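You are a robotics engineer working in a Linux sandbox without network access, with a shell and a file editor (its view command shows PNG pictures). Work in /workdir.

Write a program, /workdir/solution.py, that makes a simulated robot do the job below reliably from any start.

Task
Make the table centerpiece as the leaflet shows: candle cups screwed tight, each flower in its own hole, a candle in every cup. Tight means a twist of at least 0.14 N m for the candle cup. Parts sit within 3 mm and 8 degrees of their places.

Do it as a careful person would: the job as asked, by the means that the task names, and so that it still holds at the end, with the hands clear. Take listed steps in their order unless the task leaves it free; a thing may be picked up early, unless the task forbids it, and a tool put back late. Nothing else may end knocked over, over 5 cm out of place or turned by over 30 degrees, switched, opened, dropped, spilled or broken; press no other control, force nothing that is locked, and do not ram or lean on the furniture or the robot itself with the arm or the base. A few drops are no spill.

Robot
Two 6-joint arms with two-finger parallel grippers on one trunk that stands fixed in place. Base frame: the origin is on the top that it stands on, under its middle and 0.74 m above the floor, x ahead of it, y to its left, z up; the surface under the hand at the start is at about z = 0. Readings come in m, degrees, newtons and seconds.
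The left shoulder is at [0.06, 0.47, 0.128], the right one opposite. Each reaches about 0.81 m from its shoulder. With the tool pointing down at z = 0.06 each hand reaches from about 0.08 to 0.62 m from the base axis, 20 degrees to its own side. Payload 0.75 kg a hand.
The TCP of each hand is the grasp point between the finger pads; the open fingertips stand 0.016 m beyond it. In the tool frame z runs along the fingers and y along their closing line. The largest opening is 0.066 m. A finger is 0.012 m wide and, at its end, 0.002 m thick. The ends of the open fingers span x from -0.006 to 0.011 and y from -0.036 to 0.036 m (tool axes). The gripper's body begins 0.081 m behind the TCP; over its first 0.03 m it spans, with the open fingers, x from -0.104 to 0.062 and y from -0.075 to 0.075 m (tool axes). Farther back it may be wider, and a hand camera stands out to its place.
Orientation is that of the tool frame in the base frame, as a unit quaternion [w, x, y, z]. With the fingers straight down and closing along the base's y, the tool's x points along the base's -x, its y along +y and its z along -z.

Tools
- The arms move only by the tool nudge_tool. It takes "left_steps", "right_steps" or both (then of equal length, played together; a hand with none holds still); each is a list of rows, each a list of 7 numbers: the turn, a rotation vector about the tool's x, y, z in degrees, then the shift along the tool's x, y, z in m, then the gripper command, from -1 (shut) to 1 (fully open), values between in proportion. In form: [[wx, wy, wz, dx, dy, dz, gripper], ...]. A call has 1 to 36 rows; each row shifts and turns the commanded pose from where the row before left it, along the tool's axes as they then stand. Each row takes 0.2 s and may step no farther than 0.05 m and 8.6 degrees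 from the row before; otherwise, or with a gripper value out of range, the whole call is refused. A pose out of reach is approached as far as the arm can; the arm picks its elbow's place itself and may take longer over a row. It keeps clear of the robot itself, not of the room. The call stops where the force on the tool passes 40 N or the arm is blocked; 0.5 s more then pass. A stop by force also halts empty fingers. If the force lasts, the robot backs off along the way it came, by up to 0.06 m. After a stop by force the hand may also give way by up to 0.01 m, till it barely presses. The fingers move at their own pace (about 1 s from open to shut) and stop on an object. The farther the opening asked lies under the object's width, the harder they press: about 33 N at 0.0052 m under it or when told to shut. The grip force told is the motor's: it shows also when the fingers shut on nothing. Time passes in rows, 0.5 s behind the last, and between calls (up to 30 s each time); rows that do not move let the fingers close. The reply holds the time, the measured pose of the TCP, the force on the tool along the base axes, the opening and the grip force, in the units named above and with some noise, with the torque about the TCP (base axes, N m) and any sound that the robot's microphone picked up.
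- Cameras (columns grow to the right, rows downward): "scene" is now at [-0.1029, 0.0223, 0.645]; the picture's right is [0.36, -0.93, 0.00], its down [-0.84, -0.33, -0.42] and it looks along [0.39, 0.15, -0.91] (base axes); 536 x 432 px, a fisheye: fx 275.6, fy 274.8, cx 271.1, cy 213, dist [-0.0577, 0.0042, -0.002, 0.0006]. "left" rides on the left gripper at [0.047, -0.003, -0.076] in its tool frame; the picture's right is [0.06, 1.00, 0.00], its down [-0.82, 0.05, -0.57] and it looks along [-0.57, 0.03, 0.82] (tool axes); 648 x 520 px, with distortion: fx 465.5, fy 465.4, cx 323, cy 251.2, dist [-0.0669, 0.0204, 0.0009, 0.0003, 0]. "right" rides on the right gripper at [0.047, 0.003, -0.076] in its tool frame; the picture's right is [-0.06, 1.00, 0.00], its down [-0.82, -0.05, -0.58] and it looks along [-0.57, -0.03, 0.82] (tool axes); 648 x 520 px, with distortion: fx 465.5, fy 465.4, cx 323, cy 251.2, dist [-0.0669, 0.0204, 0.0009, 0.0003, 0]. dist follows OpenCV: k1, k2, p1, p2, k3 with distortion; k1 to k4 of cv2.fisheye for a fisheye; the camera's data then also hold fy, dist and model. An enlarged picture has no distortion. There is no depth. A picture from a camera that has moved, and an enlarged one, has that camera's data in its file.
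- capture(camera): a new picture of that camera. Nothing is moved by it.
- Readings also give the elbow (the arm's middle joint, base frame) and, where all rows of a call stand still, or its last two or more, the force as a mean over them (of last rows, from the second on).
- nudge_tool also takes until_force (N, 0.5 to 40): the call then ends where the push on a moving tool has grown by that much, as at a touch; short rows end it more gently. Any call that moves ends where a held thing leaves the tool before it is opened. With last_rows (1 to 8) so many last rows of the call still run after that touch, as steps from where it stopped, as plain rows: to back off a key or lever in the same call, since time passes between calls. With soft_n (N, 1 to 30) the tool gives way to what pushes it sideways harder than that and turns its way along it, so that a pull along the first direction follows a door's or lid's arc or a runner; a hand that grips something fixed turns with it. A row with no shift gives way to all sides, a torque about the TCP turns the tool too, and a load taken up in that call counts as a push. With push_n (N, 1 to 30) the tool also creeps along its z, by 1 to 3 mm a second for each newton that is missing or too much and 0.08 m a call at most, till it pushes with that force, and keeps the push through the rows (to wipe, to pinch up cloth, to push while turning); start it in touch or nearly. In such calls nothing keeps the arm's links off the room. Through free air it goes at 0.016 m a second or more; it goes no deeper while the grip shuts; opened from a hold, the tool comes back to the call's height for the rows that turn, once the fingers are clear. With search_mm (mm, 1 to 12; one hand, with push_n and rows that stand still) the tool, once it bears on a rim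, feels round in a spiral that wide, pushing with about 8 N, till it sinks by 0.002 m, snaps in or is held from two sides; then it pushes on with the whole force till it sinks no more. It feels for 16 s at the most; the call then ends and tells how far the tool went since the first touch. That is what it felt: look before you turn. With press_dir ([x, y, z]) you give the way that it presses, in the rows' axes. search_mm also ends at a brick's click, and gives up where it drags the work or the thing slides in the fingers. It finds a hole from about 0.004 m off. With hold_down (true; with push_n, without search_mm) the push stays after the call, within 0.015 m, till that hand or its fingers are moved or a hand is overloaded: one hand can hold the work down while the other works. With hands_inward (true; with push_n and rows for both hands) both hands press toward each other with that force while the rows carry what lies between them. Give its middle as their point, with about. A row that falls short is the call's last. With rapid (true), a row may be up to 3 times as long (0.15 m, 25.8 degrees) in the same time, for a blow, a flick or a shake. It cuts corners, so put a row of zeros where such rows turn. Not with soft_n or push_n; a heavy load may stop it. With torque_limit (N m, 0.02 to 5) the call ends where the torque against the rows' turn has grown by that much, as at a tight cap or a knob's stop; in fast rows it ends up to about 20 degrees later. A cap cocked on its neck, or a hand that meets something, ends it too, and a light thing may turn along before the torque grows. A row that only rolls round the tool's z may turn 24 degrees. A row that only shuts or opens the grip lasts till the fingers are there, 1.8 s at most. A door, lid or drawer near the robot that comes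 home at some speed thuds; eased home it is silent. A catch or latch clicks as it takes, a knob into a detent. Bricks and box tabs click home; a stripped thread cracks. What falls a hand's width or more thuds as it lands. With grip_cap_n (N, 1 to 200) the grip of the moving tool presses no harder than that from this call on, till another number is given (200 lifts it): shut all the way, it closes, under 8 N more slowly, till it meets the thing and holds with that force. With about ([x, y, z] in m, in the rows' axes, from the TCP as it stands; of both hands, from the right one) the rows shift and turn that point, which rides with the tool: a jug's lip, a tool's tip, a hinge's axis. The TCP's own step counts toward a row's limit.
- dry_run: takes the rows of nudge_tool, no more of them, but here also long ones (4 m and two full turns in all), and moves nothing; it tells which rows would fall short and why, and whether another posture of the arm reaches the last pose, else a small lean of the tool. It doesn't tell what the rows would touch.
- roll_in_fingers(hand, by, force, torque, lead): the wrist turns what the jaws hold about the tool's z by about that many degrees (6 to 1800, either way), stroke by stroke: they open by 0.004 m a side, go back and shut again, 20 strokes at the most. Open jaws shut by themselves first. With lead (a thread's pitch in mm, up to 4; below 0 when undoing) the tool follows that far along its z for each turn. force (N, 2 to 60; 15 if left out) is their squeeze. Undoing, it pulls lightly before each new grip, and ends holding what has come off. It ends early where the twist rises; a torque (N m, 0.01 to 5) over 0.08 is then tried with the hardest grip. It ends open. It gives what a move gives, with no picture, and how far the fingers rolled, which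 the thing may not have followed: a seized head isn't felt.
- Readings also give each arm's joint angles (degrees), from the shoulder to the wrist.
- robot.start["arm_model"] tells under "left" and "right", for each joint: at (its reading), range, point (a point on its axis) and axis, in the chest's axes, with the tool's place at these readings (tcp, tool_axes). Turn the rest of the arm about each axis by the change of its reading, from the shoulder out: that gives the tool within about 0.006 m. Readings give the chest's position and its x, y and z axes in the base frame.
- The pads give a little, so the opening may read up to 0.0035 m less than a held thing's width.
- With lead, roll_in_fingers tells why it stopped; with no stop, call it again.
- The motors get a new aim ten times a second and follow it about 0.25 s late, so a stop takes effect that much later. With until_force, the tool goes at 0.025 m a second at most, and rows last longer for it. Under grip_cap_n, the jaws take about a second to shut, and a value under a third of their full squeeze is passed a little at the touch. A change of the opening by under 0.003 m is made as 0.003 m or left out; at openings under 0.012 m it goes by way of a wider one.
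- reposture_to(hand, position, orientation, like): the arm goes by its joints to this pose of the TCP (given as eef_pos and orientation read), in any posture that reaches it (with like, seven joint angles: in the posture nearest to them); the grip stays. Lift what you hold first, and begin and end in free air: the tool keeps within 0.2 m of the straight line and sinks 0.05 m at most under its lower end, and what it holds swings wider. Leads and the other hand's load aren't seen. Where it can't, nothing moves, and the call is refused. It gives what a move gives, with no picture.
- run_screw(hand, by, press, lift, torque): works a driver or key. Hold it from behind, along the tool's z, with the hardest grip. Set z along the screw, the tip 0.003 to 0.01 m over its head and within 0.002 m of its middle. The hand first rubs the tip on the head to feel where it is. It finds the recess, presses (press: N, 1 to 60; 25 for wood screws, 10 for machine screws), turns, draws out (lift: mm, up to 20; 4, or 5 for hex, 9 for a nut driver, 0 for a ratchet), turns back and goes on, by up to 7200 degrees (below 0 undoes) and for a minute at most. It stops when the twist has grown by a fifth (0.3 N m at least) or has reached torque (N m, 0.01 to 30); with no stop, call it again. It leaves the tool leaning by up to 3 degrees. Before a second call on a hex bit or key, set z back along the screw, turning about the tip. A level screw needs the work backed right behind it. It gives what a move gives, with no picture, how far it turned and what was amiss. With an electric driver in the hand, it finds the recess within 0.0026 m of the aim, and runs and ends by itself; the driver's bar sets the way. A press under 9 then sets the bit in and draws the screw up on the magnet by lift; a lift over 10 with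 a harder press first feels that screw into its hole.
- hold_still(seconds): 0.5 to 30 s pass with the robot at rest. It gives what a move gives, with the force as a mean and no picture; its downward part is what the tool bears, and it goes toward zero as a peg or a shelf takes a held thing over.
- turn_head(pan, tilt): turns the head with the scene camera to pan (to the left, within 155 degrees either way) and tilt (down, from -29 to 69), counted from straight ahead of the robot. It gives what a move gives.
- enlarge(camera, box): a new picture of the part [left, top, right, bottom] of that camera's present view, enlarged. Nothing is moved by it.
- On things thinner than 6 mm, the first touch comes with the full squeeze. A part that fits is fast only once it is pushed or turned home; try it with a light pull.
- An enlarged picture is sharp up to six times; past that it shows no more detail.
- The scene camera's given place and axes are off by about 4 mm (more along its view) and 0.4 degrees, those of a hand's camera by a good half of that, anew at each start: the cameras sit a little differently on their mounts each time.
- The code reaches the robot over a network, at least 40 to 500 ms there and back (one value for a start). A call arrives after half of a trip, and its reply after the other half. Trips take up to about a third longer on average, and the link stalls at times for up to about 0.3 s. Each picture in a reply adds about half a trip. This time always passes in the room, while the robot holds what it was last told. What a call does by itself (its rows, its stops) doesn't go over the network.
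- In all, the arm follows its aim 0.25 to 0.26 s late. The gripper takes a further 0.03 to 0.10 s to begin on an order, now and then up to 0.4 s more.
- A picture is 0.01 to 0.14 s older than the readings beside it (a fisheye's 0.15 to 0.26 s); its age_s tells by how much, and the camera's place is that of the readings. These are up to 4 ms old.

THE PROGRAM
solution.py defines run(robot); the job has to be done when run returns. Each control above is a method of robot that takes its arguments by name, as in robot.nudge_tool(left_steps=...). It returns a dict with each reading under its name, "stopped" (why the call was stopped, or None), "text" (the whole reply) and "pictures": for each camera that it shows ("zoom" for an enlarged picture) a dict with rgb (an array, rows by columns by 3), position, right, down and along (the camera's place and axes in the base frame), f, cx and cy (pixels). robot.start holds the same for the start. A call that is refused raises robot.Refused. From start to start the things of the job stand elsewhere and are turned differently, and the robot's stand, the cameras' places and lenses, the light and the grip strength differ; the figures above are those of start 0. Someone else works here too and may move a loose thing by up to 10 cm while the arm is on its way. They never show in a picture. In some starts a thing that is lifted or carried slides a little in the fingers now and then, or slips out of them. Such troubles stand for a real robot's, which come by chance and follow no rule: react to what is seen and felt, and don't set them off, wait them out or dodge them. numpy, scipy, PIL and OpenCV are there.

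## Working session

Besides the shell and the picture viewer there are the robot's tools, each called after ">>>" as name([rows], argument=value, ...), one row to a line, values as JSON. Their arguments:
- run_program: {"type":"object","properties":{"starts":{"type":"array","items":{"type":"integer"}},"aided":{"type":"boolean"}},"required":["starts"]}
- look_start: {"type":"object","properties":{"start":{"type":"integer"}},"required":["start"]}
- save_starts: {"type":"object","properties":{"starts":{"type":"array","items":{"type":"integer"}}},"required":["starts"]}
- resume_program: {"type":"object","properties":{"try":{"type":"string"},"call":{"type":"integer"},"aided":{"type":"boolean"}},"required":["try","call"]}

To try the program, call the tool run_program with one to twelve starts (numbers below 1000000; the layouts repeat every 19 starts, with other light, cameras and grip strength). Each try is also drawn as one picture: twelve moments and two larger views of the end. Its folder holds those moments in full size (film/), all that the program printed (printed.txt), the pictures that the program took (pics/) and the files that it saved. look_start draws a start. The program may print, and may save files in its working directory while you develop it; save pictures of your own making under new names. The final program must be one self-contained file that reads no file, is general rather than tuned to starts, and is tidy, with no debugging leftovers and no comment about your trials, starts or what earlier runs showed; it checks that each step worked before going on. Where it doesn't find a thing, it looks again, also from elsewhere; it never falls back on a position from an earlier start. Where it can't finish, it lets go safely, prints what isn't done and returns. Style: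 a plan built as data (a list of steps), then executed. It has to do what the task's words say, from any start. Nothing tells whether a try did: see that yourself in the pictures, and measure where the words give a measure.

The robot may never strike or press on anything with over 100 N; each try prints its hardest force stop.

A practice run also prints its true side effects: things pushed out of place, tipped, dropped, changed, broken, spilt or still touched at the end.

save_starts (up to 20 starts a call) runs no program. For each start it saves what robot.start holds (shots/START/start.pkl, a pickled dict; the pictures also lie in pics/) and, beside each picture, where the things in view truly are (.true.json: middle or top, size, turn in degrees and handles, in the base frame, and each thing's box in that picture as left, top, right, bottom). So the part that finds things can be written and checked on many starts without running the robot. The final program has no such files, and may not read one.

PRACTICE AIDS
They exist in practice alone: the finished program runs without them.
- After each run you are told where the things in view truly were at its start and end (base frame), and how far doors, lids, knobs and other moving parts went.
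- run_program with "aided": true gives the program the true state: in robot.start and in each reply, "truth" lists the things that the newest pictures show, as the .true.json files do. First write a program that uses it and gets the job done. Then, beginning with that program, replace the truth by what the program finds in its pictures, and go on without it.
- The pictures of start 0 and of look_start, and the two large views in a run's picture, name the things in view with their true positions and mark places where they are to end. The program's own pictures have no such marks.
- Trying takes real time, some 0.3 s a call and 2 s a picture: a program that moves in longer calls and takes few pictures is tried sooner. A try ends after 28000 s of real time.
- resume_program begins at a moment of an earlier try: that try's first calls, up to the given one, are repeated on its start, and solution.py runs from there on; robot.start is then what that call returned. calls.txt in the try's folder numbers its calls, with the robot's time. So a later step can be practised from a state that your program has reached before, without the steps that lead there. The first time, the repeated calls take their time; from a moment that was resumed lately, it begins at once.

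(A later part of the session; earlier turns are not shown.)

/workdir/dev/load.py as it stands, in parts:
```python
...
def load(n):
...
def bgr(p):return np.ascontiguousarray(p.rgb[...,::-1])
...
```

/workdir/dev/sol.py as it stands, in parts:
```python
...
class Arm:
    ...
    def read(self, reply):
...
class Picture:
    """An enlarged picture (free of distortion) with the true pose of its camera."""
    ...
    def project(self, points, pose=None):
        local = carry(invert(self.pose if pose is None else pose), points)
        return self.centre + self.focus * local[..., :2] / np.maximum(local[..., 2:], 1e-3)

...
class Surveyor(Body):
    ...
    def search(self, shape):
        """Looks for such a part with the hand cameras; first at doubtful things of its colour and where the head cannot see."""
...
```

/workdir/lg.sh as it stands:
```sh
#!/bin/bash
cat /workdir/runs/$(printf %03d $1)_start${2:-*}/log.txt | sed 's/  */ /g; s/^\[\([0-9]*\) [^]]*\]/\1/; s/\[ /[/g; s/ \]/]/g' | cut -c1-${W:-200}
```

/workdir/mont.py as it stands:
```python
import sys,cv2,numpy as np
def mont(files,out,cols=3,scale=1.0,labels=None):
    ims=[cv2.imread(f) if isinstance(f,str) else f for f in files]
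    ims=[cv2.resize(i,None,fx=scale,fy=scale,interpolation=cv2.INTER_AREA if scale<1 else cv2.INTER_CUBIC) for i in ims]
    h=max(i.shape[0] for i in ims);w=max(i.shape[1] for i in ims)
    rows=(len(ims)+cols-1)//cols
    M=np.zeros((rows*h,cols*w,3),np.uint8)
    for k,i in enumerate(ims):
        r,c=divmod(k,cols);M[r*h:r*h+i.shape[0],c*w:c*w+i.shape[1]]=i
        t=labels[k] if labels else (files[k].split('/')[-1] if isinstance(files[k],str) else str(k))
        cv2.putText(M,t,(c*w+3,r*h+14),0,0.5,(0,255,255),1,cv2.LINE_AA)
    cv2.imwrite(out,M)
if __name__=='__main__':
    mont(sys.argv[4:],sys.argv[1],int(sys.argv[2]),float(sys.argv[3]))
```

```bash
cd /workdir; ls runs/042_start29; for s in 29 119 145 26 152 40 41 42 44 46 47 49; do echo "== $s"; W=120 ./lg.sh 42 $s | grep "twist" | awk '$5>=0.27' ; done | head -60
```

```text
calls.txt
film
film.png
log.pkl
log.txt
pics
printed.txt
solution.py
start.pkl
== 29
132 twist 156 tz 0.39 [0.2 0.8 1.5] 0.0283 ((-36.0, 0, 0.0), ([0.301, 0.058], 4.0))
237 twist 143 tz 0.49 [-0.5 1.2 0.9] 0.0283 ((29.0, 0, 0.046), ([0.301, 0.059], 4.0))
352 twist 11 tz 0.28 [0.7 -0.9 2.2] 0.0286 ((-16.0, 0, 0.046), ([0.301, 0.059], 4.0))
== 119
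153 twist 271 tz 0.27 [0.3 1. 1.3] 0.0281 
156 twist 277 tz 0.31 [0.4 1.1 1.3] 0.0281 ((103.0, 0, 0.046), ([0.352, 0.031], -89.0))
260 twist 70 tz 0.28 [-0.4 -0.7 1.6] 0.0288 ((103.0, 0, 0.046), ([0.352, 0.032], -89.0))
360 twist 186 tz 0.29 [0.2 -0.9 1.5] 0.0283 ((120.0, 0, 0.046), ([0.352, 0.032], -89.0))
== 145
152 twist 300 tz 0.30 [-0.2 -1.7 -0.1] 0.0283 ((73.0, 0, 0.0), ([0.346, -0.011], -93.0))
266 twist 181 tz 0.27 [-0.6 1.1 1.] 0.0283 ((-151.0, 0, 0.046), ([0.346, -0.011], -93.0))
381 twist 199 tz 0.29 [-0.7 0.8 1.3] 0.0283 ((103.0, 0, 0.046), ([0.346, -0.011], -93.0))
== 26
148 twist 195 tz 0.29 [-0. 0.5 1.3] 0.0282 ((-164.0, 0, 0.0), ([0.348, -0.028], -2.0))
270 twist 221 tz 0.27 [-1.4 0.6 1.5] 0.0284 ((11.0, 0, 0.046), ([0.348, -0.028], -2.0))
413 twist 8 tz 0.40 [0.1 -0.1 1.7] 0.0286 ((-83.0, 0, 0.046), ([0.348, -0.028], -2.0))
== 152
150 twist 201 tz 0.29 [1.9 -1.4 1.1] 0.0281 ((12.0, 0, 0.046), ([0.36, 0.07], -90.0))
280 twist 132 tz 0.38 [1.5 -0. 0.9] 0.0284 ((12.0, 0, 0.046), ([0.361, 0.069], -90.0))
414 twist 189 tz 0.27 [0.6 -1.2 2.2] 0.0294 ((-88.0, 0, 0.047), ([0.361, 0.068], -90.0))
== 40
169 twist 99 tz 0.33 [-0.4 -0.2 1.4] 0.0294 ((-69.0, 0, 0.046), ([0.36, -0.03], -90.0))
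276 twist 195 tz 0.28 [-1.2 0. 0.6] 0.0292 ((-69.0, 0, 0.046), ([0.36, -0.028], -90.0))
400 twist 200 tz 0.28 [1.1 1.4 2.1] 0.0281 ((-149.0, 0, 0.046), ([0.361, -0.029], -90.0))
== 41
145 twist 220 tz 0.28 [0.7 -0.2 0.8] 0.0285 ((-104.0, 0, 0.046), ([0.368, 0.131], 82.0))
267 twist 212 tz 0.27 [-1.2 -0.4 1.2] 0.0285 
268 twist 215 tz 0.27 [-0.9 -0.4 1.1] 0.0285 
270 twist 218 tz 0.27 [-0.7 -0.5 1.1] 0.0285 ((-104.0, 0, 0.046), ([0.368, 0.132], 82.0))
381 twist 132 tz 0.29 [-1.7 0.3 1.3] 0.0285 ((-47.0, 0, 0.046), ([0.367, 0.132], 82.0))
== 42
145 twist 222 tz 0.27 [-2.2 2. 1.1] 0.0283 
147 twist 225 tz 0.31 [-2.1 2.1 0.9] 0.0283 ((-24.0, 0, 0.046), ([0.41, -0.033], 93.0))
297 twist 87 tz 0.38 [-1. 1.3 1.8] 0.0287 ((-24.0, 0, 0.046), ([0.409, -0.034], 93.0))
395 twist 155 tz 0.32 [0.3 -0. 1.3] 0.0281 ((-100.0, 0, 0.046), ([0.409, -0.034], 93.0))
== 44
171 twist 179 tz 0.27 [-1. 0.1 0.6] 0.0286 
173 twist 182 tz 0.30 [-1. -0. 0.6] 0.0284 ((-4.0, 0, 0.046), ([0.367, 0.068], -91.0))
297 twist 133 tz 0.31 [-0.2 0.5 0.8] 0.0284 ((-8.0, 0, 0.046), ([0.367, 0.068], -91.0))
432 twist 177 tz 0.27 [-0.3 0.8 0.9] 0.0284 ((-8.0, 0, 0.046), ([0.367, 0.068], -91.0))
== 46
205 twist 218 tz 0.30 [-0.3 -0.2 1.] 0.0284 ((128.0, 0, 0.046), ([0.404, -0.015], -103.0))
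337 twist 15 tz 0.33 [0.6 0.1 1.9] 0.0288 ((98.0, 0, 0.046), ([0.403, -0.016], -103.0))
433 twist 162 tz 0.28 [-0.2 -0.3 1.4] 0.0284 ((98.0, 0, 0.046), ([0.403, -0.016], -103.0))
== 47
170 twist 218 tz 0.27 [-1.2 0.5 0.5] 0.0283 
172 twist 221 tz 0.41 [-1.1 0.4 0.5] 0.0283 ((-116.0, 0, 0.046), ([0.18, 0.033], -87.0))
270 twist 212 tz 0.49 [-1.1 -0.1 0.9] 0.0283 ((-116.0, 0, 0.046), ([0.18, 0.033], -87.0))
371 twist 178 tz 0.27 [0.3 0.5 1.6] 0.0283 ((-71.0, 0, 0.046), ([0.18, 0.033], -87.0))
== 49
141 twist 140 tz 0.30 [1. 0.2 0.7] 0.0283 ((-3.0, 0, 0.046), ([0.247, 0.118], -176.0))
246 twist 96 tz 0.30 [0.2 0.5 1.4] 0.0282 ((-53.0, 0, 0.046), ([0.247, 0.118], -176.0))
379 twist 185 tz 0.27 [0.8 -0.2 1.3] 0.0283 
383 twist 194 tz 0.42 [0.8 -0.2 1.1] 0.0283 ((-53.0, 0, 0.046), ([0.247, 0.118], -176.0))
```

```bash
cd /workdir; W=120 ./lg.sh 42 152 | sed -n '/stud/,/rose/p' | grep "twist\|=====\|tighten\|sits" | tail -50
```

```text
235 twist 194 tz -0.03 [2.1 -0.2 1.8] 0.0281 
237 twist 197 tz 0.00 [2.1 -0.2 1.8] 0.0281 
238 twist 200 tz -0.02 [2.3 -0.3 1.9] 0.0281 
239 twist 203 tz 0.04 [2.3 -0.3 1.9] 0.0281 
240 twist 206 tz 0.08 [2.1 -0.5 1.9] 0.0281 
241 twist 214 tz 0.00 [2.1 -0.5 1.8] 0.0281 
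243 twist 217 tz 0.02 [2.1 -0.5 1.8] 0.0281 
244 twist 220 tz 0.07 [2. -0.6 1.8] 0.0281 
245 twist 223 tz 0.06 [1.9 -0.7 1.7] 0.0281 
246 twist 226 tz 0.06 [2. -0.5 1.7] 0.0281 
247 twist 237 tz -0.01 [1.8 -0.7 1.6] 0.0281 
249 twist 240 tz 0.03 [1.7 -0.7 1.5] 0.0281 
250 twist 243 tz 0.01 [1.7 -0.8 1.7] 0.0281 
251 twist 246 tz 0.03 [1.6 -1. 1.7] 0.0281 
252 twist 249 tz 0.04 [1.5 -1. 1.5] 0.0281 
253 twist 300 tz 0.05 [0.9 -1.1 1.5] 0.0281 
261 twist 90 tz 0.03 [0.9 1.1 1.9] 0.0294 
262 twist 180 tz 0.02 [1.5 -0.4 1.6] 0.029 
263 twist 270 tz 0.06 [0.6 -1.5 1.4] 0.029 
264 twist 300 tz -0.02 [0.3 -1.6 1.5] 0.029 
272 twist 90 tz 0.10 [0.6 -0.1 1.8] 0.0294 
273 twist 117 tz -0.29 [1. 0.6 1.3] 0.0294 
275 twist 120 tz 0.17 [1.3 0.5 1.3] 0.0294 
276 twist 123 tz 0.14 [1.3 0.4 1.2] 0.029 
277 twist 126 tz 0.05 [1. -0.2 1.2] 0.0284 
278 twist 129 tz 0.19 [1.4 0.1 1.] 0.0284 
280 twist 132 tz 0.38 [1.5 -0. 0.9] 0.0284 ((12.0, 0, 0.046), ([0.361, 0.069], -90.0))
289 sits stud 2 2 q 0.99 [-0.2 -0. -0.6] TRUTH d[6.9 -103.3 -0.6] tilt 0/0.1
289 ===== screw on candle cup stud 3
368 twist 90 tz 0.05 [-0.3 0.9 2.6] 0.0284 
369 twist 180 tz 0.08 [0.2 -0.5 2.2] 0.0284 
370 twist 270 tz 0.06 [-0.9 -1.1 2.] 0.0281 
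371 twist 300 tz 0.04 [-1.3 -0.9 2.1] 0.0281 
380 sits stud 3 2 q 0.92 [-0.6 -0.3 2.2] TRUTH d[7.8 -1.2 -0.8] tilt 0/0.2
380 tighten right 0 300
388 twist 90 tz 0.08 [-0.6 0.2 1.6] 0.0294 
389 twist 180 tz 0.08 [-0. -1.8 1.5] 0.0284 
390 twist 270 tz 0.06 [-1.9 -0.8 1.5] 0.0284 
391 twist 300 tz 0.06 [-2. 0.2 1.4] 0.0284 
398 twist 90 tz 0.05 [0.6 -1.7 2.] 0.0294 
399 twist 180 tz 0.00 [0.5 -2. 1.7] 0.0294 
400 twist 270 tz 0.03 [0.3 -1.6 1.4] 0.0294 
401 twist 300 tz -0.00 [0.5 -1.7 1.3] 0.0294 
409 twist 90 tz 0.06 [2.4 -1.5 1.8] 0.0294 
410 twist 180 tz 0.18 [0.5 -3.3 1.8] 0.0294 
411 twist 183 tz 0.15 [0.5 -3.2 1.8] 0.0294 
412 twist 186 tz 0.20 [0.2 -2.8 2.1] 0.0294 
414 twist 189 tz 0.27 [0.6 -1.2 2.2] 0.0294 ((-88.0, 0, 0.047), ([0.361, 0.068], -90.0))
423 sits stud 3 2 q 1.00 [-0.3 -0.2 -0.7] TRUTH d[7. -1.5 -0.7] tilt 0/0.3
423 ===== put in rose hole 6
```

```bash
cd /workdir; W=150 ./lg.sh 42 119 | awk '$1>=915 && $1<=1215' | grep -v "REFUSED"
```

```text
918 enter [0. 0.] [0.4 0.1 27.6] [-0.4 0.2 24.7] [-0.9 -0.4 19.9] [-0.6 -0.2 18.6] [-0.5 -0.1 15.3] [-1.3 4.7 1.1]
919 pattern 0.28 [0 0]
920 down [2.1 2.6 7.3] [-1.16 2.44 11.44] 0.0361
929 sits hole 9 2 q 0.85 [-0.4 -0.2 -2.3] TRUTH d[-6.6 -3.5 -2.3] tilt 0/0.7
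929 ===== put in marigold hole 3
943 push [0.276 0.323 -0.] [-0.027 0.001 -0.] left [0.355 0.403 0.032] cost 2.2351138229758316
966 pick marigold [0.329 0.483 0.017] tilt 91 q 0.81 left 0.025 -115 cost 1.59 open 0.029 TRUTH d[-2.3 -2.8 -1.5] tilt 90/90.8
969 hover 0.87 0.81 [0.776 0.125 -0.059]
976 shut left marigold 0.025 -115 w 0.0137 off [-0.333 -0.359 -0.106]
978 measure left 1 q 0.78 True moved [0.3 -0.5 0.1] ang -114 w 0.0137 TRUTH d[-2.8 -3.4 -1.5] tilt 90/91.0
983 measure left 2 q 0.76 True moved [0.5 0. -0.7] ang -114 w 0.0137 TRUTH d[-5.6 -1.5 0.2] tilt 42/42.1
987 shut right marigold 0.054 20 w 0.0357 off [0.29 -0.704 -0.089]
992 measure right 2 q 0.85 True moved [-1.5 1. -0.9] ang 18 w 0.0357 TRUTH d[-6.2 -1.5 -0.2] tilt 41/39.9
995 planter moved 0.5
996 pattern 0.29 [0 0]
1002 enter [0. 0.] [0.3 0.3 28.3] [-0.1 -1.7 24.4] [-0.7 0.6 22.5] [-0. 0.7 19.5] [0.9 -0.7 13.3] [-2.8 -4.7 0.3]
1003 pattern 0.26 [-2 -3]
1004 down [-0.8 -0.2 -1.] [0.16 0.48 9.53] 0.0357
1013 sits hole 3 2 q 0.92 [0.2 0.2 -2.1] TRUTH d[-6.2 -2.4 -2.1] tilt 0/0.5
1013 ===== put in marigold hole 7
1026 push [0.266 0.322 -0.] [-0.027 -0.001 0.] left [0.339 0.408 0.032] cost 2.1374672788016307
1050 SETBACK the marigold cannot be reached
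1063 SETBACK the marigold cannot be reached
1082 SETBACK the marigold cannot be reached
1095 SETBACK the marigold cannot be reached
1108 SETBACK the marigold cannot be reached
1121 SETBACK the marigold cannot be reached
1140 SETBACK the marigold cannot be reached
1153 pick marigold [0.353 0.258 0.017] tilt 88 q 0.81 left 0.025 -90 cost 9.51 open 0.02 TRUTH d[-4.2 -2.7 -1.2] tilt 90/88.5
1156 hover 0.9 0.81 [-0.468 0.94 -0.283]
1168 shut left marigold 0.025 -90 w 0.0139 off [-1.367 -2.184 3.282]
1170 measure left 1 q 0.7 True moved [-0.1 2.2 -0.2] ang -90 w 0.0139 TRUTH d[-4.5 -0.8 -2.1] tilt 90/87.9
1175 measure left 2 q 0.63 True moved [1.8 0.1 -2.3] ang -95 w 0.0139 TRUTH d[-3.6 -4.2 0.5] tilt 135/133.8
1182 shut right marigold 0.054 -110 w 0.0357 off [0.283 0.549 0.036]
1188 measure right 2 q 0.71 True moved [-1. 0.4 -0.4] ang -112 w 0.0357 TRUTH d[-4.9 -4.5 0.8] tilt 135/134.4
1194 measure right 2 q 0.77 True moved [-1.1 0.3 3.5] ang -111 w 0.0357 TRUTH d[-7.9 -3. -1.1] tilt 83/82.0
1202 shut left marigold 0.054 20 w 0.0357 off [-0.922 0.385 -0.192]
1207 measure left 2 q 0.72 True moved [3.4 0.7 -2.4] ang 20 w 0.0357 TRUTH d[-7.7 -1.6 -1.] tilt 83/82.6
1210 planter moved 0.2
1211 pattern 0.24 [0 0]
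```

```bash
cd /workdir/dev; cat > t70.py <<'E'
import glob,re,sys
for d in sorted(glob.glob('/workdir/runs/04[12]_*')+glob.glob('/workdir/runs/037_*')):
    L=open(d+'/log.txt').read().split('\n')
    cups=[];cur=None
    for l in L:
        if '=====' in l:
            cur=[] if 'screw on' in l else None
            if cur is not None:cups.append(cur)
        m=re.search(r'twist (\S+) tz (\S+) \[\s*(\S+)\s+(\S+)\s+(\S+?)\s*\]',l)
        if m and cur is not None:cur.append([float(x) for x in m.groups()]+[('0.047' in l)])
    out=[]
    for c in cups:
        if not c:continue
        tot=sum(a[0] for a,b in zip(c,c[1:]+[[-1]]) if b[0]<=a[0])
        out.append('%4d %s%s'%(tot,' '.join('%2d'%(100*a[1]) for a in c[-5:]),'*' if c[-1][5] else ' '))
    print(d[-12:].replace('_start',':')[-7:].ljust(7),' | '.join(out))
E
python3 t70.py; cat t45.py | head -20
```

```text
/037:19 1113 -22 21 24 23 28  | 1023 14 13 -15 15 27  | 1102  8  4  5 -6 28 
/037:20 1095 -22  1 19 26 28  | 1076 -8  4 -18 19 33  | 1086  4 -2 25 24 28*
/037:21 1005 21 22 23 23 30  | 1164  8  5 -28 22 28  | 1099 -1 19 27 27 30 
/037:22 1115  3 -6 -25 25 28  | 1085 -16 20 24 24 27  | 1081 -14 17 20 27 28 
/037:23 1120  5  3  2 -24 28  | 1120  8  5 -3 -21 28  | 1104  2  8 -25 25 28 
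/037:25 1095 20 25 27 24 28  | 1015  5  9 -21 24 30  | 1109 13  8  9 24 28 
/037:27 1095 19 15 17 24 27  | 1080 -1 -14 -12 13 36  | 1081  3  4 -9 25 28 
/037:28 1080  7  4 -18 17 28  | 1073  3  4 -21 24 28  | 1086  4  2 16 20 27 
/037:29 
/037:30 1065  3  6  9 -18 32  | 1097 18 23 23 22 30  | 1126 24 23 26 23 46 
/037:31 1082  6  7  6 -7 27  | 1246 -1  6 -15 15 28  | 1090 -20 21 21 22 33 
/037:34 1080 18 20 26 26 28  | 1081  7  5  5 -28 32  | 1117  5  2  8 -28 35 
041:101 1280 -17 20 17 23 28  | 1057 -20 25 25 25 34  | 1084 -3 25 25 27 28 
041:119 1100 23 18 23 -18 46  | 1113 23 27 27 26 32  | 1082  3  5  3 -7 27 
041:144 1016 -17 20 22 20 28  | 1084 -13 23 17 23 32  | 1108  2  4  8 -24 43 
041:145 1061  7  5  4 -22 28  | 1118 -5  6 -17 26 37  | 1106  1 -19 21 21 39 
041:152 1095  3 -20 17 23 31  | 1037  0  5  8 -26 45  | 1100  4 -1  7 -23 31 
/041:20 1080  1 10  6 -5 52* | 1061  0  1  8 -8 27* | 1100 21 26 25 26 35*
/041:26 1124  6 -4  8 -19 48  | 1093  3 19 17 22 28  | 1094 -15 11 14 15 33 
/041:29 1198 -22 14 20 25 31 
/041:35 1094 21 25 24 25 27  | 1085  4  2  5 19 27  | 1100  6  5 -15 25 27 
/041:36 1098 18 21 24 26 30  | 1113  8  3 12 25 28  | 1079  5 -19 19 23 33 
/041:37 1132 -20 16 25 19 49  | 1072 -5  3 -1 19 33  | 1031  0 -3 -12 19 38 
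/041:39 1080  4  3  8  0 39  | 1063  2 -10 26 24 42  | 1080 19 22 26 26 28 
042:119 1087 22 26 27 24 31  | 1075  4  7  1 25 28  | 1086  3  7 20 25 28 
042:145 1080  2 -16 18 24 30  | 1081  3  4 -18 24 27  | 1099  7 -1  7 -28 28 
042:152 1101 -18 20 26 26 28  | 1032 17 14  5 19 38  | 1089  6 18 15 20 27*
/042:26 1095 15 17 23 22 28  | 1076 13 20 25 22 27  | 1087  9  6 -14 15 40 
/042:29 1086 -24 24 22 23 39  | 1043  3  4  6 -9 49  | 1076  3  6 10  0 28 
/042:40 1074  5 20 22 25 33  | 1095 18 17 18 23 28  | 1100  6  5  0 -27 28 
/042:41 1120 20 17 16 25 28  | 1118 -21 23 27 27 27  | 1122 24 23 24 24 28 
/042:42 1125 18 25 26 27 31  | 1032 15 10 22 16 38  | 1085  1 -26 24 24 32 
/042:44 1082 -18 19 26 27 30  | 1033 -7 -26 20 25 31  | 1077  1 -27 24 26 27 
/042:46 1118  8  9  1 -23 30  | 1080 -2 -7 -5  1 33  | 1092  2 -15 19 22 28 
/042:47 1076 -25 23 26 27 41  | 1112 19 23 22 24 49  | 1078  2  7  8 -20 27 
/042:49 1040  2  0  0 -25 30  | 1086  7 -19 19 25 30  | 1094 20 27 24 26 42 
from load import *
ims=[]
for a in sys.argv[1:]:
    d,ks=a.split(':');L,P=load(d)
    for k in map(int,ks.split(',')):
        p=P[k];im=bgr(p).copy();cv2.putText(im,a.split(':')[0]+' %d'%k,(5,20),0,.7,(255,255,255),2)
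        ims.append(cv2.resize(im,(420,336),interpolation=cv2.INTER_AREA))
mont(ims,'/workdir/v/a.png',4)
```

```bash
cd /workdir/dev; python3 - <<'E'
from load import *
L,P=load('42_119')
print([k for k in P if 1013<=k<=1170])
E
python3 t45.py 42_119:1022,1024,1046,1049,1149,1152,1156,1170 2>&1 | tail -1
```

```text
[1013, 1016, 1017, 1018, 1019, 1020, 1021, 1022, 1024, 1026, 1039, 1040, 1041, 1042, 1043, 1044, 1045, 1048, 1050, 1053, 1054, 1055, 1056, 1057, 1058, 1059, 1061, 1063, 1066, 1067, 1068, 1069, 1070, 1071, 1072, 1074, 1076, 1078, 1080, 1082, 1085, 1086, 1087, 1088, 1089, 1090, 1091, 1093, 1095, 1098, 1099, 1100, 1101, 1102, 1103, 1104, 1106, 1108, 1111, 1112, 1113, 1114, 1115, 1116, 1117, 1119, 1121, 1124, 1125, 1126, 1127, 1128, 1129, 1130, 1132, 1134, 1136, 1138, 1140, 1143, 1144, 1145, 1146, 1147, 1148, 1149, 1151, 1153, 1156, 1170]
KeyError: 1046
```

```bash
cd /workdir/dev; python3 t45.py 42_119:1024,1026,1048,1050,1151,1153,1156,1170 2>&1 | tail -1
```

```text
(no output)
```

View /workdir/v/a.png

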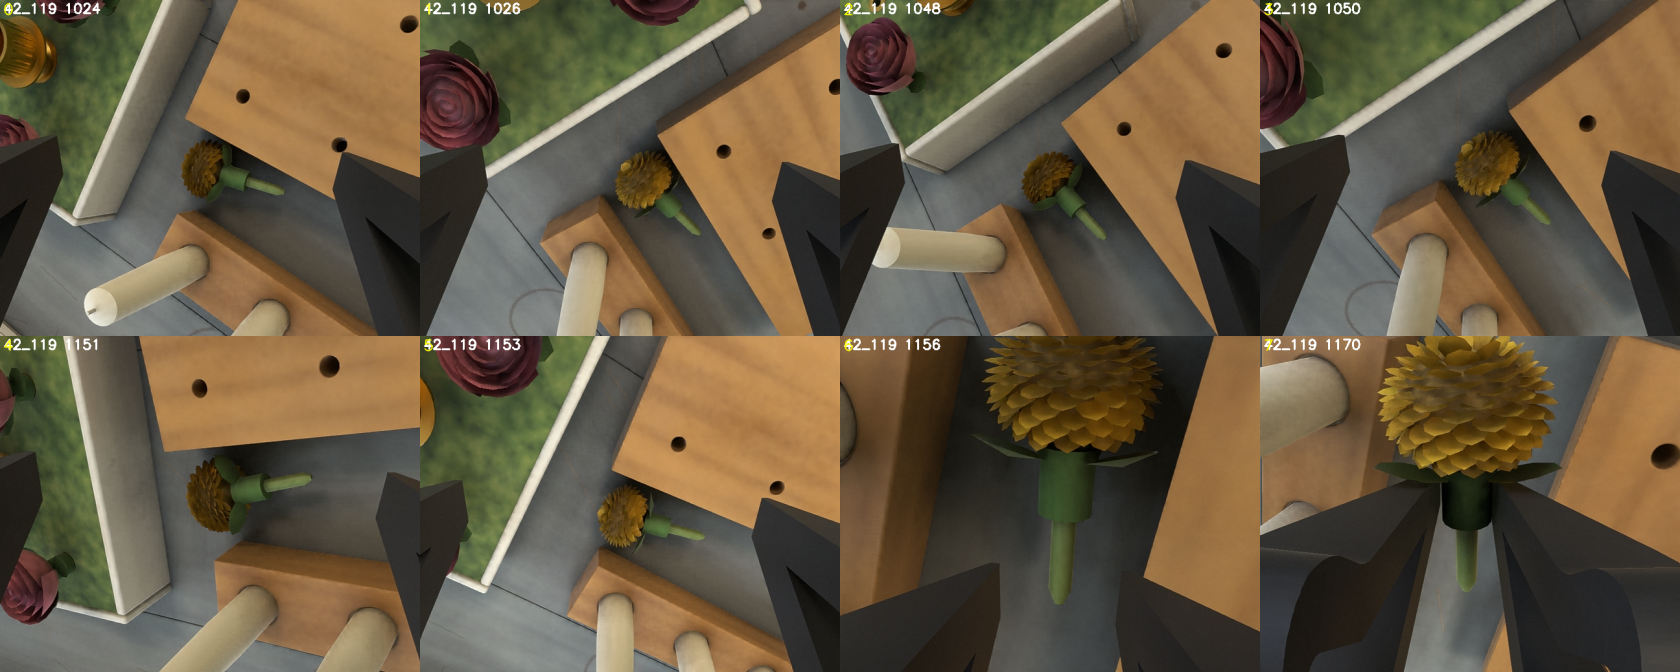

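```bash
cd /workdir; f(){ echo "== $1"; W=170 ./lg.sh 42 $1 | awk -v a=$2 -v b=$3 '$1>=a && $1<=b' | grep -v "REFUSED\|twist"; }; f 145 215 240; f 26 310 335; f 46 85 104; f 145 520 575;  f 152 318 352; f 40 1215 1240; f 42 478 507; f 46 1000 1022; f 49 945 968
```

```text
== 145
216 planter moved 1.4
221 shut right candle cup 0.031 0 w 0.0294 off [0.88 0.157 0.414]
235 SETBACK the fingers did not get round the part
== 26
311 enter [0. 0.] [-0.2 -0.5 14.3] [-0. 0. 12.3] [-1.1 -0.1 6.1] [-1.3 0. 6.] [-0.6 0. 3.3] [-3.3 -2.6 3.]
313 down [1. -0.1 2.8] [-3.9 -9.49 0.2] 0.0284
322 sits stud 3 2 q 0.91 [-0.3 -0.2 3.1] TRUTH d[-1.1 1.9 -0.9] tilt 0/0.1
322 tighten right 30 120
325 planter moved 0.3
331 shut right candle cup 0.031 30 w 0.0403 off [0.372 0.211 -0.2]
332 SETBACK the fingers missed the candle cup
== 46
92 pick candle cup [0.27 0.002 0.02] tilt 0 q 0.98 left 0.031 0 cost 1.33 open 0.046 TRUTH d[0.9 1. -1.] tilt 0/0.1
95 hover 1.0 0.98 [0.132 -0.326 -0.311]
102 shut left candle cup 0.031 0 w 0.0 off [-0.599 0.398 0.668]
103 SETBACK the fingers missed the candle cup
== 145
520 enter [0. 0.] [1.7 0.4 27.3] [0.5 0.3 28.6] [-1.1 -0.5 23.2] [0. 0.8 23.] [2.1 2.7 22.6] [-1. 1.8 10.7]
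521 pattern 0.37 [0 7]
528 enter [0.1 0.2] [-0.1 -0.2 29.5] [1.1 1.1 26.8] [1.3 1.8 22.6] [1.4 1.9 22.6] [1.2 1.9 22.5] [-2.5 2.8 10.6]
529 pattern 0.4 [0 7]
539 enter [0.9 0.1] [0.9 0.4 27.2] [1. 0.6 27.6] [1.3 0.8 24.9] [1.1 0.6 22.5] [1.6 0.7 22.4] [-2.1 2.5 8.6]
540 pattern 0.37 [0 7]
548 enter [-1.3 -0.6] [-0.9 -0.5 26.9] [-2.3 -1.5 23.1] [-0.3 0.9 22.7] [-0.4 1.1 22.4] [-0.3 1. 22.4] [-0.7 2.7 9.3]
549 pattern 0.4 [0 8]
550 SETBACK the rose did not go in
556 measure left 2 q 0.85 True moved [4.4 0.7 -2.3] ang 25 w 0.0359 TRUTH d[-8.6 -0.8 -1.1] tilt 88/88.2
559 planter moved 0.3
560 pattern 0.43 [0 0]
569 enter [0. 0.] [-0.2 -0.4 26.2] [0.3 0.1 25.2] [-0.3 2. 23.7] [-0. 1.8 22.7] [1.9 3.2 22.5] [0.1 2. 12.2]
570 pattern 0.36 [1 8]
== 152
326 enter [0. 0.] [0.3 -0. 16.9] [0.8 -0.5 13.3] [-0. -0.4 10.1] [-0.1 -0.2 8.5] [-0.1 0.2 8.5] [4.5 4.9 6.4]
332 enter [0.6 -0.3] [0.5 -0. 16.1] [0.5 -0.2 12.7] [0.8 -0.3 9.2] [0.7 -0.2 8.8] [0. 1.3 8.4] [-6.3 -10.6 6.7]
345 enter [-0. -0.] [0.4 0.3 14.6] [0.5 -0.5 11.1] [-0.2 -0. 9.5] [-0.7 -0.1 8.7] [-0.8 0. 8.6] [-5.1 -4.8 6.6]
350 enter [1. -2.] [1.4 -1.7 16.] [1.1 -2.5 9.9] [1.1 -2.5 9.9] [0.9 -2.5 8.6] [0. -1.7 8.6] [-0.3 -3.3 12.3]
351 SETBACK the candle cup did not go in
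== 40
1219 enter [-0.1 0.3] [-0.1 0.8 27.1] [-1. 1.5 26.1] [1.1 0.6 23.4] [1.8 1.9 22.9] [0.2 2.7 22.7] [-0.7 5.5 5.8]
1229 enter [0. -1.3] [0.1 -1.6 29.7] [1.6 -0.8 28.] [1.7 -1.1 23.3] [1.5 -1.2 23.5] [1.2 -1.2 23.2] [0.1 -1.6 6.4]
1238 enter [-0.8 0.1] [-0.6 0.2 28.6] [1.1 0.5 28.6] [-0.3 -0.1 23.1] [-0.6 0.5 23.] [-0.7 3.8 22.1] [-2.7 6.2 6.2]
1239 SETBACK the candle did not go in
== 42
484 pick rose [0.131 0.25 0.018] tilt 71 q 0.88 left 0.058 28 cost 0.92 open 0.055 TRUTH d[-0.7 -0.5 -1.4] tilt 71/71.1
487 hover 0.93 0.88 [-0.957 -0.488 0.496]
493 shut left rose 0.058 28 w 0.0359 off [-0.016 0.182 -0.587]
495 measure left 1 q 0.82 True moved [-0.8 1.2 -0.1] ang 28 w 0.0359 TRUTH d[-0.5 -1.2 -0.7] tilt 71/70.8
497 planter moved 0.7
498 pattern 0.38 [0 0]
504 enter [0. 0.] [-0.6 0.3 27.5] [0.6 -0.3 25.] [0.7 -0.3 22.8] [-0.4 -1.8 22.7] [-1.1 -2.6 22.5] [-3.3 4.8 10.3]
505 pattern 0.23 [-4 10]
506 SETBACK the rose did not go in
== 46
1005 enter [0. 0.] [-0.3 -0.4 26.6] [-0.9 1.8 24.9] [-0.8 1.8 24.4] [-0.4 2.2 24.4] [-0.4 2.3 24.4] [-1.4 3.3 11.5]
1006 pattern 0.15 [-2 0]
1019 enter [1.9 0.8] [3. 0.3 26.9] [2.7 1.3 26.8] [2.6 1.5 24.6] [3. 2.4 24.3] [3.6 3.5 24.2] [-4.7 4.5 10.9]
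1020 pattern 0.14 [-3 4]
1021 SETBACK the marigold did not go in
== 49
946 planter moved 0.5
947 pattern 0.33 [0 0]
956 enter [0. 0.] [0. -0.1 25.9] [0. -0.1 25.9] [0.5 -0.1 22.9] [-0.2 1.8 22.7] [0. 2.6 22.7] [-0.8 3.5 12.8]
957 pattern 0.26 [-1 7]
965 enter [-1.6 -0.2] [-1.6 -0.3 29.3] [-2.5 -1.3 24.9] [-3.1 -0.6 22.8] [-3.2 1.3 22.2] [-3.4 2.6 21.9] [1.2 3.6 11.5]
966 pattern 0.19 [-3 16]
967 SETBACK the marigold did not go in
```

```bash
cd /workdir; cat sub.py; cat dev/load.py | head -40; awk 'length>120' src/*.py | wc -l
```

```text
def sub(f,a,b):
    f='/workdir/src/'+[x for x in __import__('os').listdir('/workdir/src') if x.startswith(str(f))][0]
    s=open(f).read();assert s.count(a)==1,(f,a,s.count(a));open(f,'w').write(s.replace(a,b))
def cut(f,a,b,new):
    f='/workdir/src/'+[x for x in __import__('os').listdir('/workdir/src') if x.startswith(str(f))][0]
    s=open(f).read();assert s.count(a)==1,(f,a);i=s.index(a);j=s.index(b,i) if b else len(s);open(f,'w').write(s[:i]+new+s[j:])
import pickle,glob,sys,os,numpy as np,cv2
sys.path.insert(0,'/workdir/dev');sys.path.insert(0,'/workdir')
from sol import *
from mont import mont
np.set_printoptions(suppress=True,precision=4,linewidth=200)
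def rundir(n):
    a,_,b=str(n).partition('_');return glob.glob(f'/workdir/runs/{int(a):03d}_start{b or "*"}')[0]
DATA=['11_2']+['16_%d'%i for i in(1,3,6,7,8,11,13,16,18)]
class Stub:
    Refused=KeyError
    def __init__(s,i):s.start=pickle.load(open(f'/workdir/shots/{i}/start.pkl' if os.path.exists(f'/workdir/shots/{i}') else glob.glob(f'/workdir/runs/*_start{i}/start.pkl')[0],'rb'))
def load(n):
    d=rundir(n);L=pickle.load(open(d+'/log.pkl','rb'))
    F=sorted(glob.glob(d+'/pics/*_zoom.png'),key=lambda f:int(os.path.basename(f).split('_')[0]))
    E=[e for e in L if e['tag']=='pic'];P={}
    F=F[len(F)-len(E):] if len(F)>len(E) else F
    for e,f in zip(E,F):
        P[e['n']]=(e,f)
    class Pics(dict):
        def __getitem__(s,k):
            e,f=dict.__getitem__(s,k)
            p=Picture(dict(rgb=cv2.imread(f)[...,::-1],f=e['f'],cx=e['c'][0],cy=e['c'][1]),e['pose']);p.truth=e['truth'];p.cam=e['cam'];p.n=k;p.e=e
            return p
    return L,Pics(P)
def tags(L,t):return [e for e in L if e['tag']==t]
def bgr(p):return np.ascontiguousarray(p.rgb[...,::-1])
def truth_shift(L):
    c=tags(L,'calib')[0];t=[t for t in tags(L,'truth')[0]['things'] if 'planter' in t['name']][0];y=t['yaw']*DEG
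    return np.append(c['planter'][:2,3]-np.array(t['centre'][:2])-.002*np.array([-np.sin(y),np.cos(y)]),0)
PAL=dict(wax=(255,255,255),wood=(40,70,130),green=(0,255,0),amber=(0,200,255),pink=(120,100,255),purple=(255,60,160))
def classes(p):
    im=np.full(p.rgb.shape,90,np.uint8);im[p.colours['pink']==0]=0
    for k,c in PAL.items():im[p.colours[k]>0]=c
    return im

def room_of(d,L):
    b=Surveyor(Stub(int(d.split('_')[1])));r=b.room;r.unknown=[]
    r.planter=Planter.__new__(Planter);r.planter.pose=tags(L,'calib')[0]['planter'].copy()
    y=[t for t in tags(L,'truth')[0]['things'] if 'planter' in t['name']][0]['yaw']*DEG
    if r.planter.pose[:2,0]@[np.cos(y),np.sin(y)]<0:r.planter.pose=r.planter.pose@turn(2,np.pi)
66
```

```bash
cd /workdir/dev; ls ../runs/042_start40/film; python3 - <<'E'
from load import *
ims=[]
for d in sorted(glob.glob('/workdir/runs/04[12]_*')):
    n=d.split('/')[-1].replace('start','')
    try:L,P=load(n)
    except Exception as e:continue
    best=None
    for k,(e,f) in dict.items(P):
        p=Picture(dict(rgb=np.zeros((2,2,3),np.uint8),f=e['f'],cx=e['c'][0],cy=e['c'][1]),e['pose']);p.size=(e['c']*0+[648,520])
        if e['cam']=='scene' and k>30:
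            px=p.project(np.array([[.62,0,.1]]))[0]
            if 0<px[0]<648 and 0<px[1]<520:best=k;break
    print(n,best,end='; ')
    if best:ims.append(cv2.resize(bgr(P[best]),(400,330),interpolation=cv2.INTER_AREA))
mont(ims[:8],'/workdir/v/a.png',4)
E
```

```text
00_0s.png
01_45s.png
02_106s.png
03_253s.png
04_401s.png
05_615s.png
06_848s.png
07_1048s.png
08_1293s.png
09_1778s.png
10_2190s.png
11_2619s.png
041_101 48; 041_119 47; 041_144 53; 041_145 53; 041_152 48; 041_20 53; 041_26 52; 041_29 54; 041_35 48; 041_36 48; 041_37 52; 041_39 52; 042_119 47; 042_145 53; 042_152 48; 042_26 52; 042_29 54; 042_40 48; 042_41 49; 042_42 48; 042_44 48; 042_46 47; 042_47 54; 042_49 52; 
```

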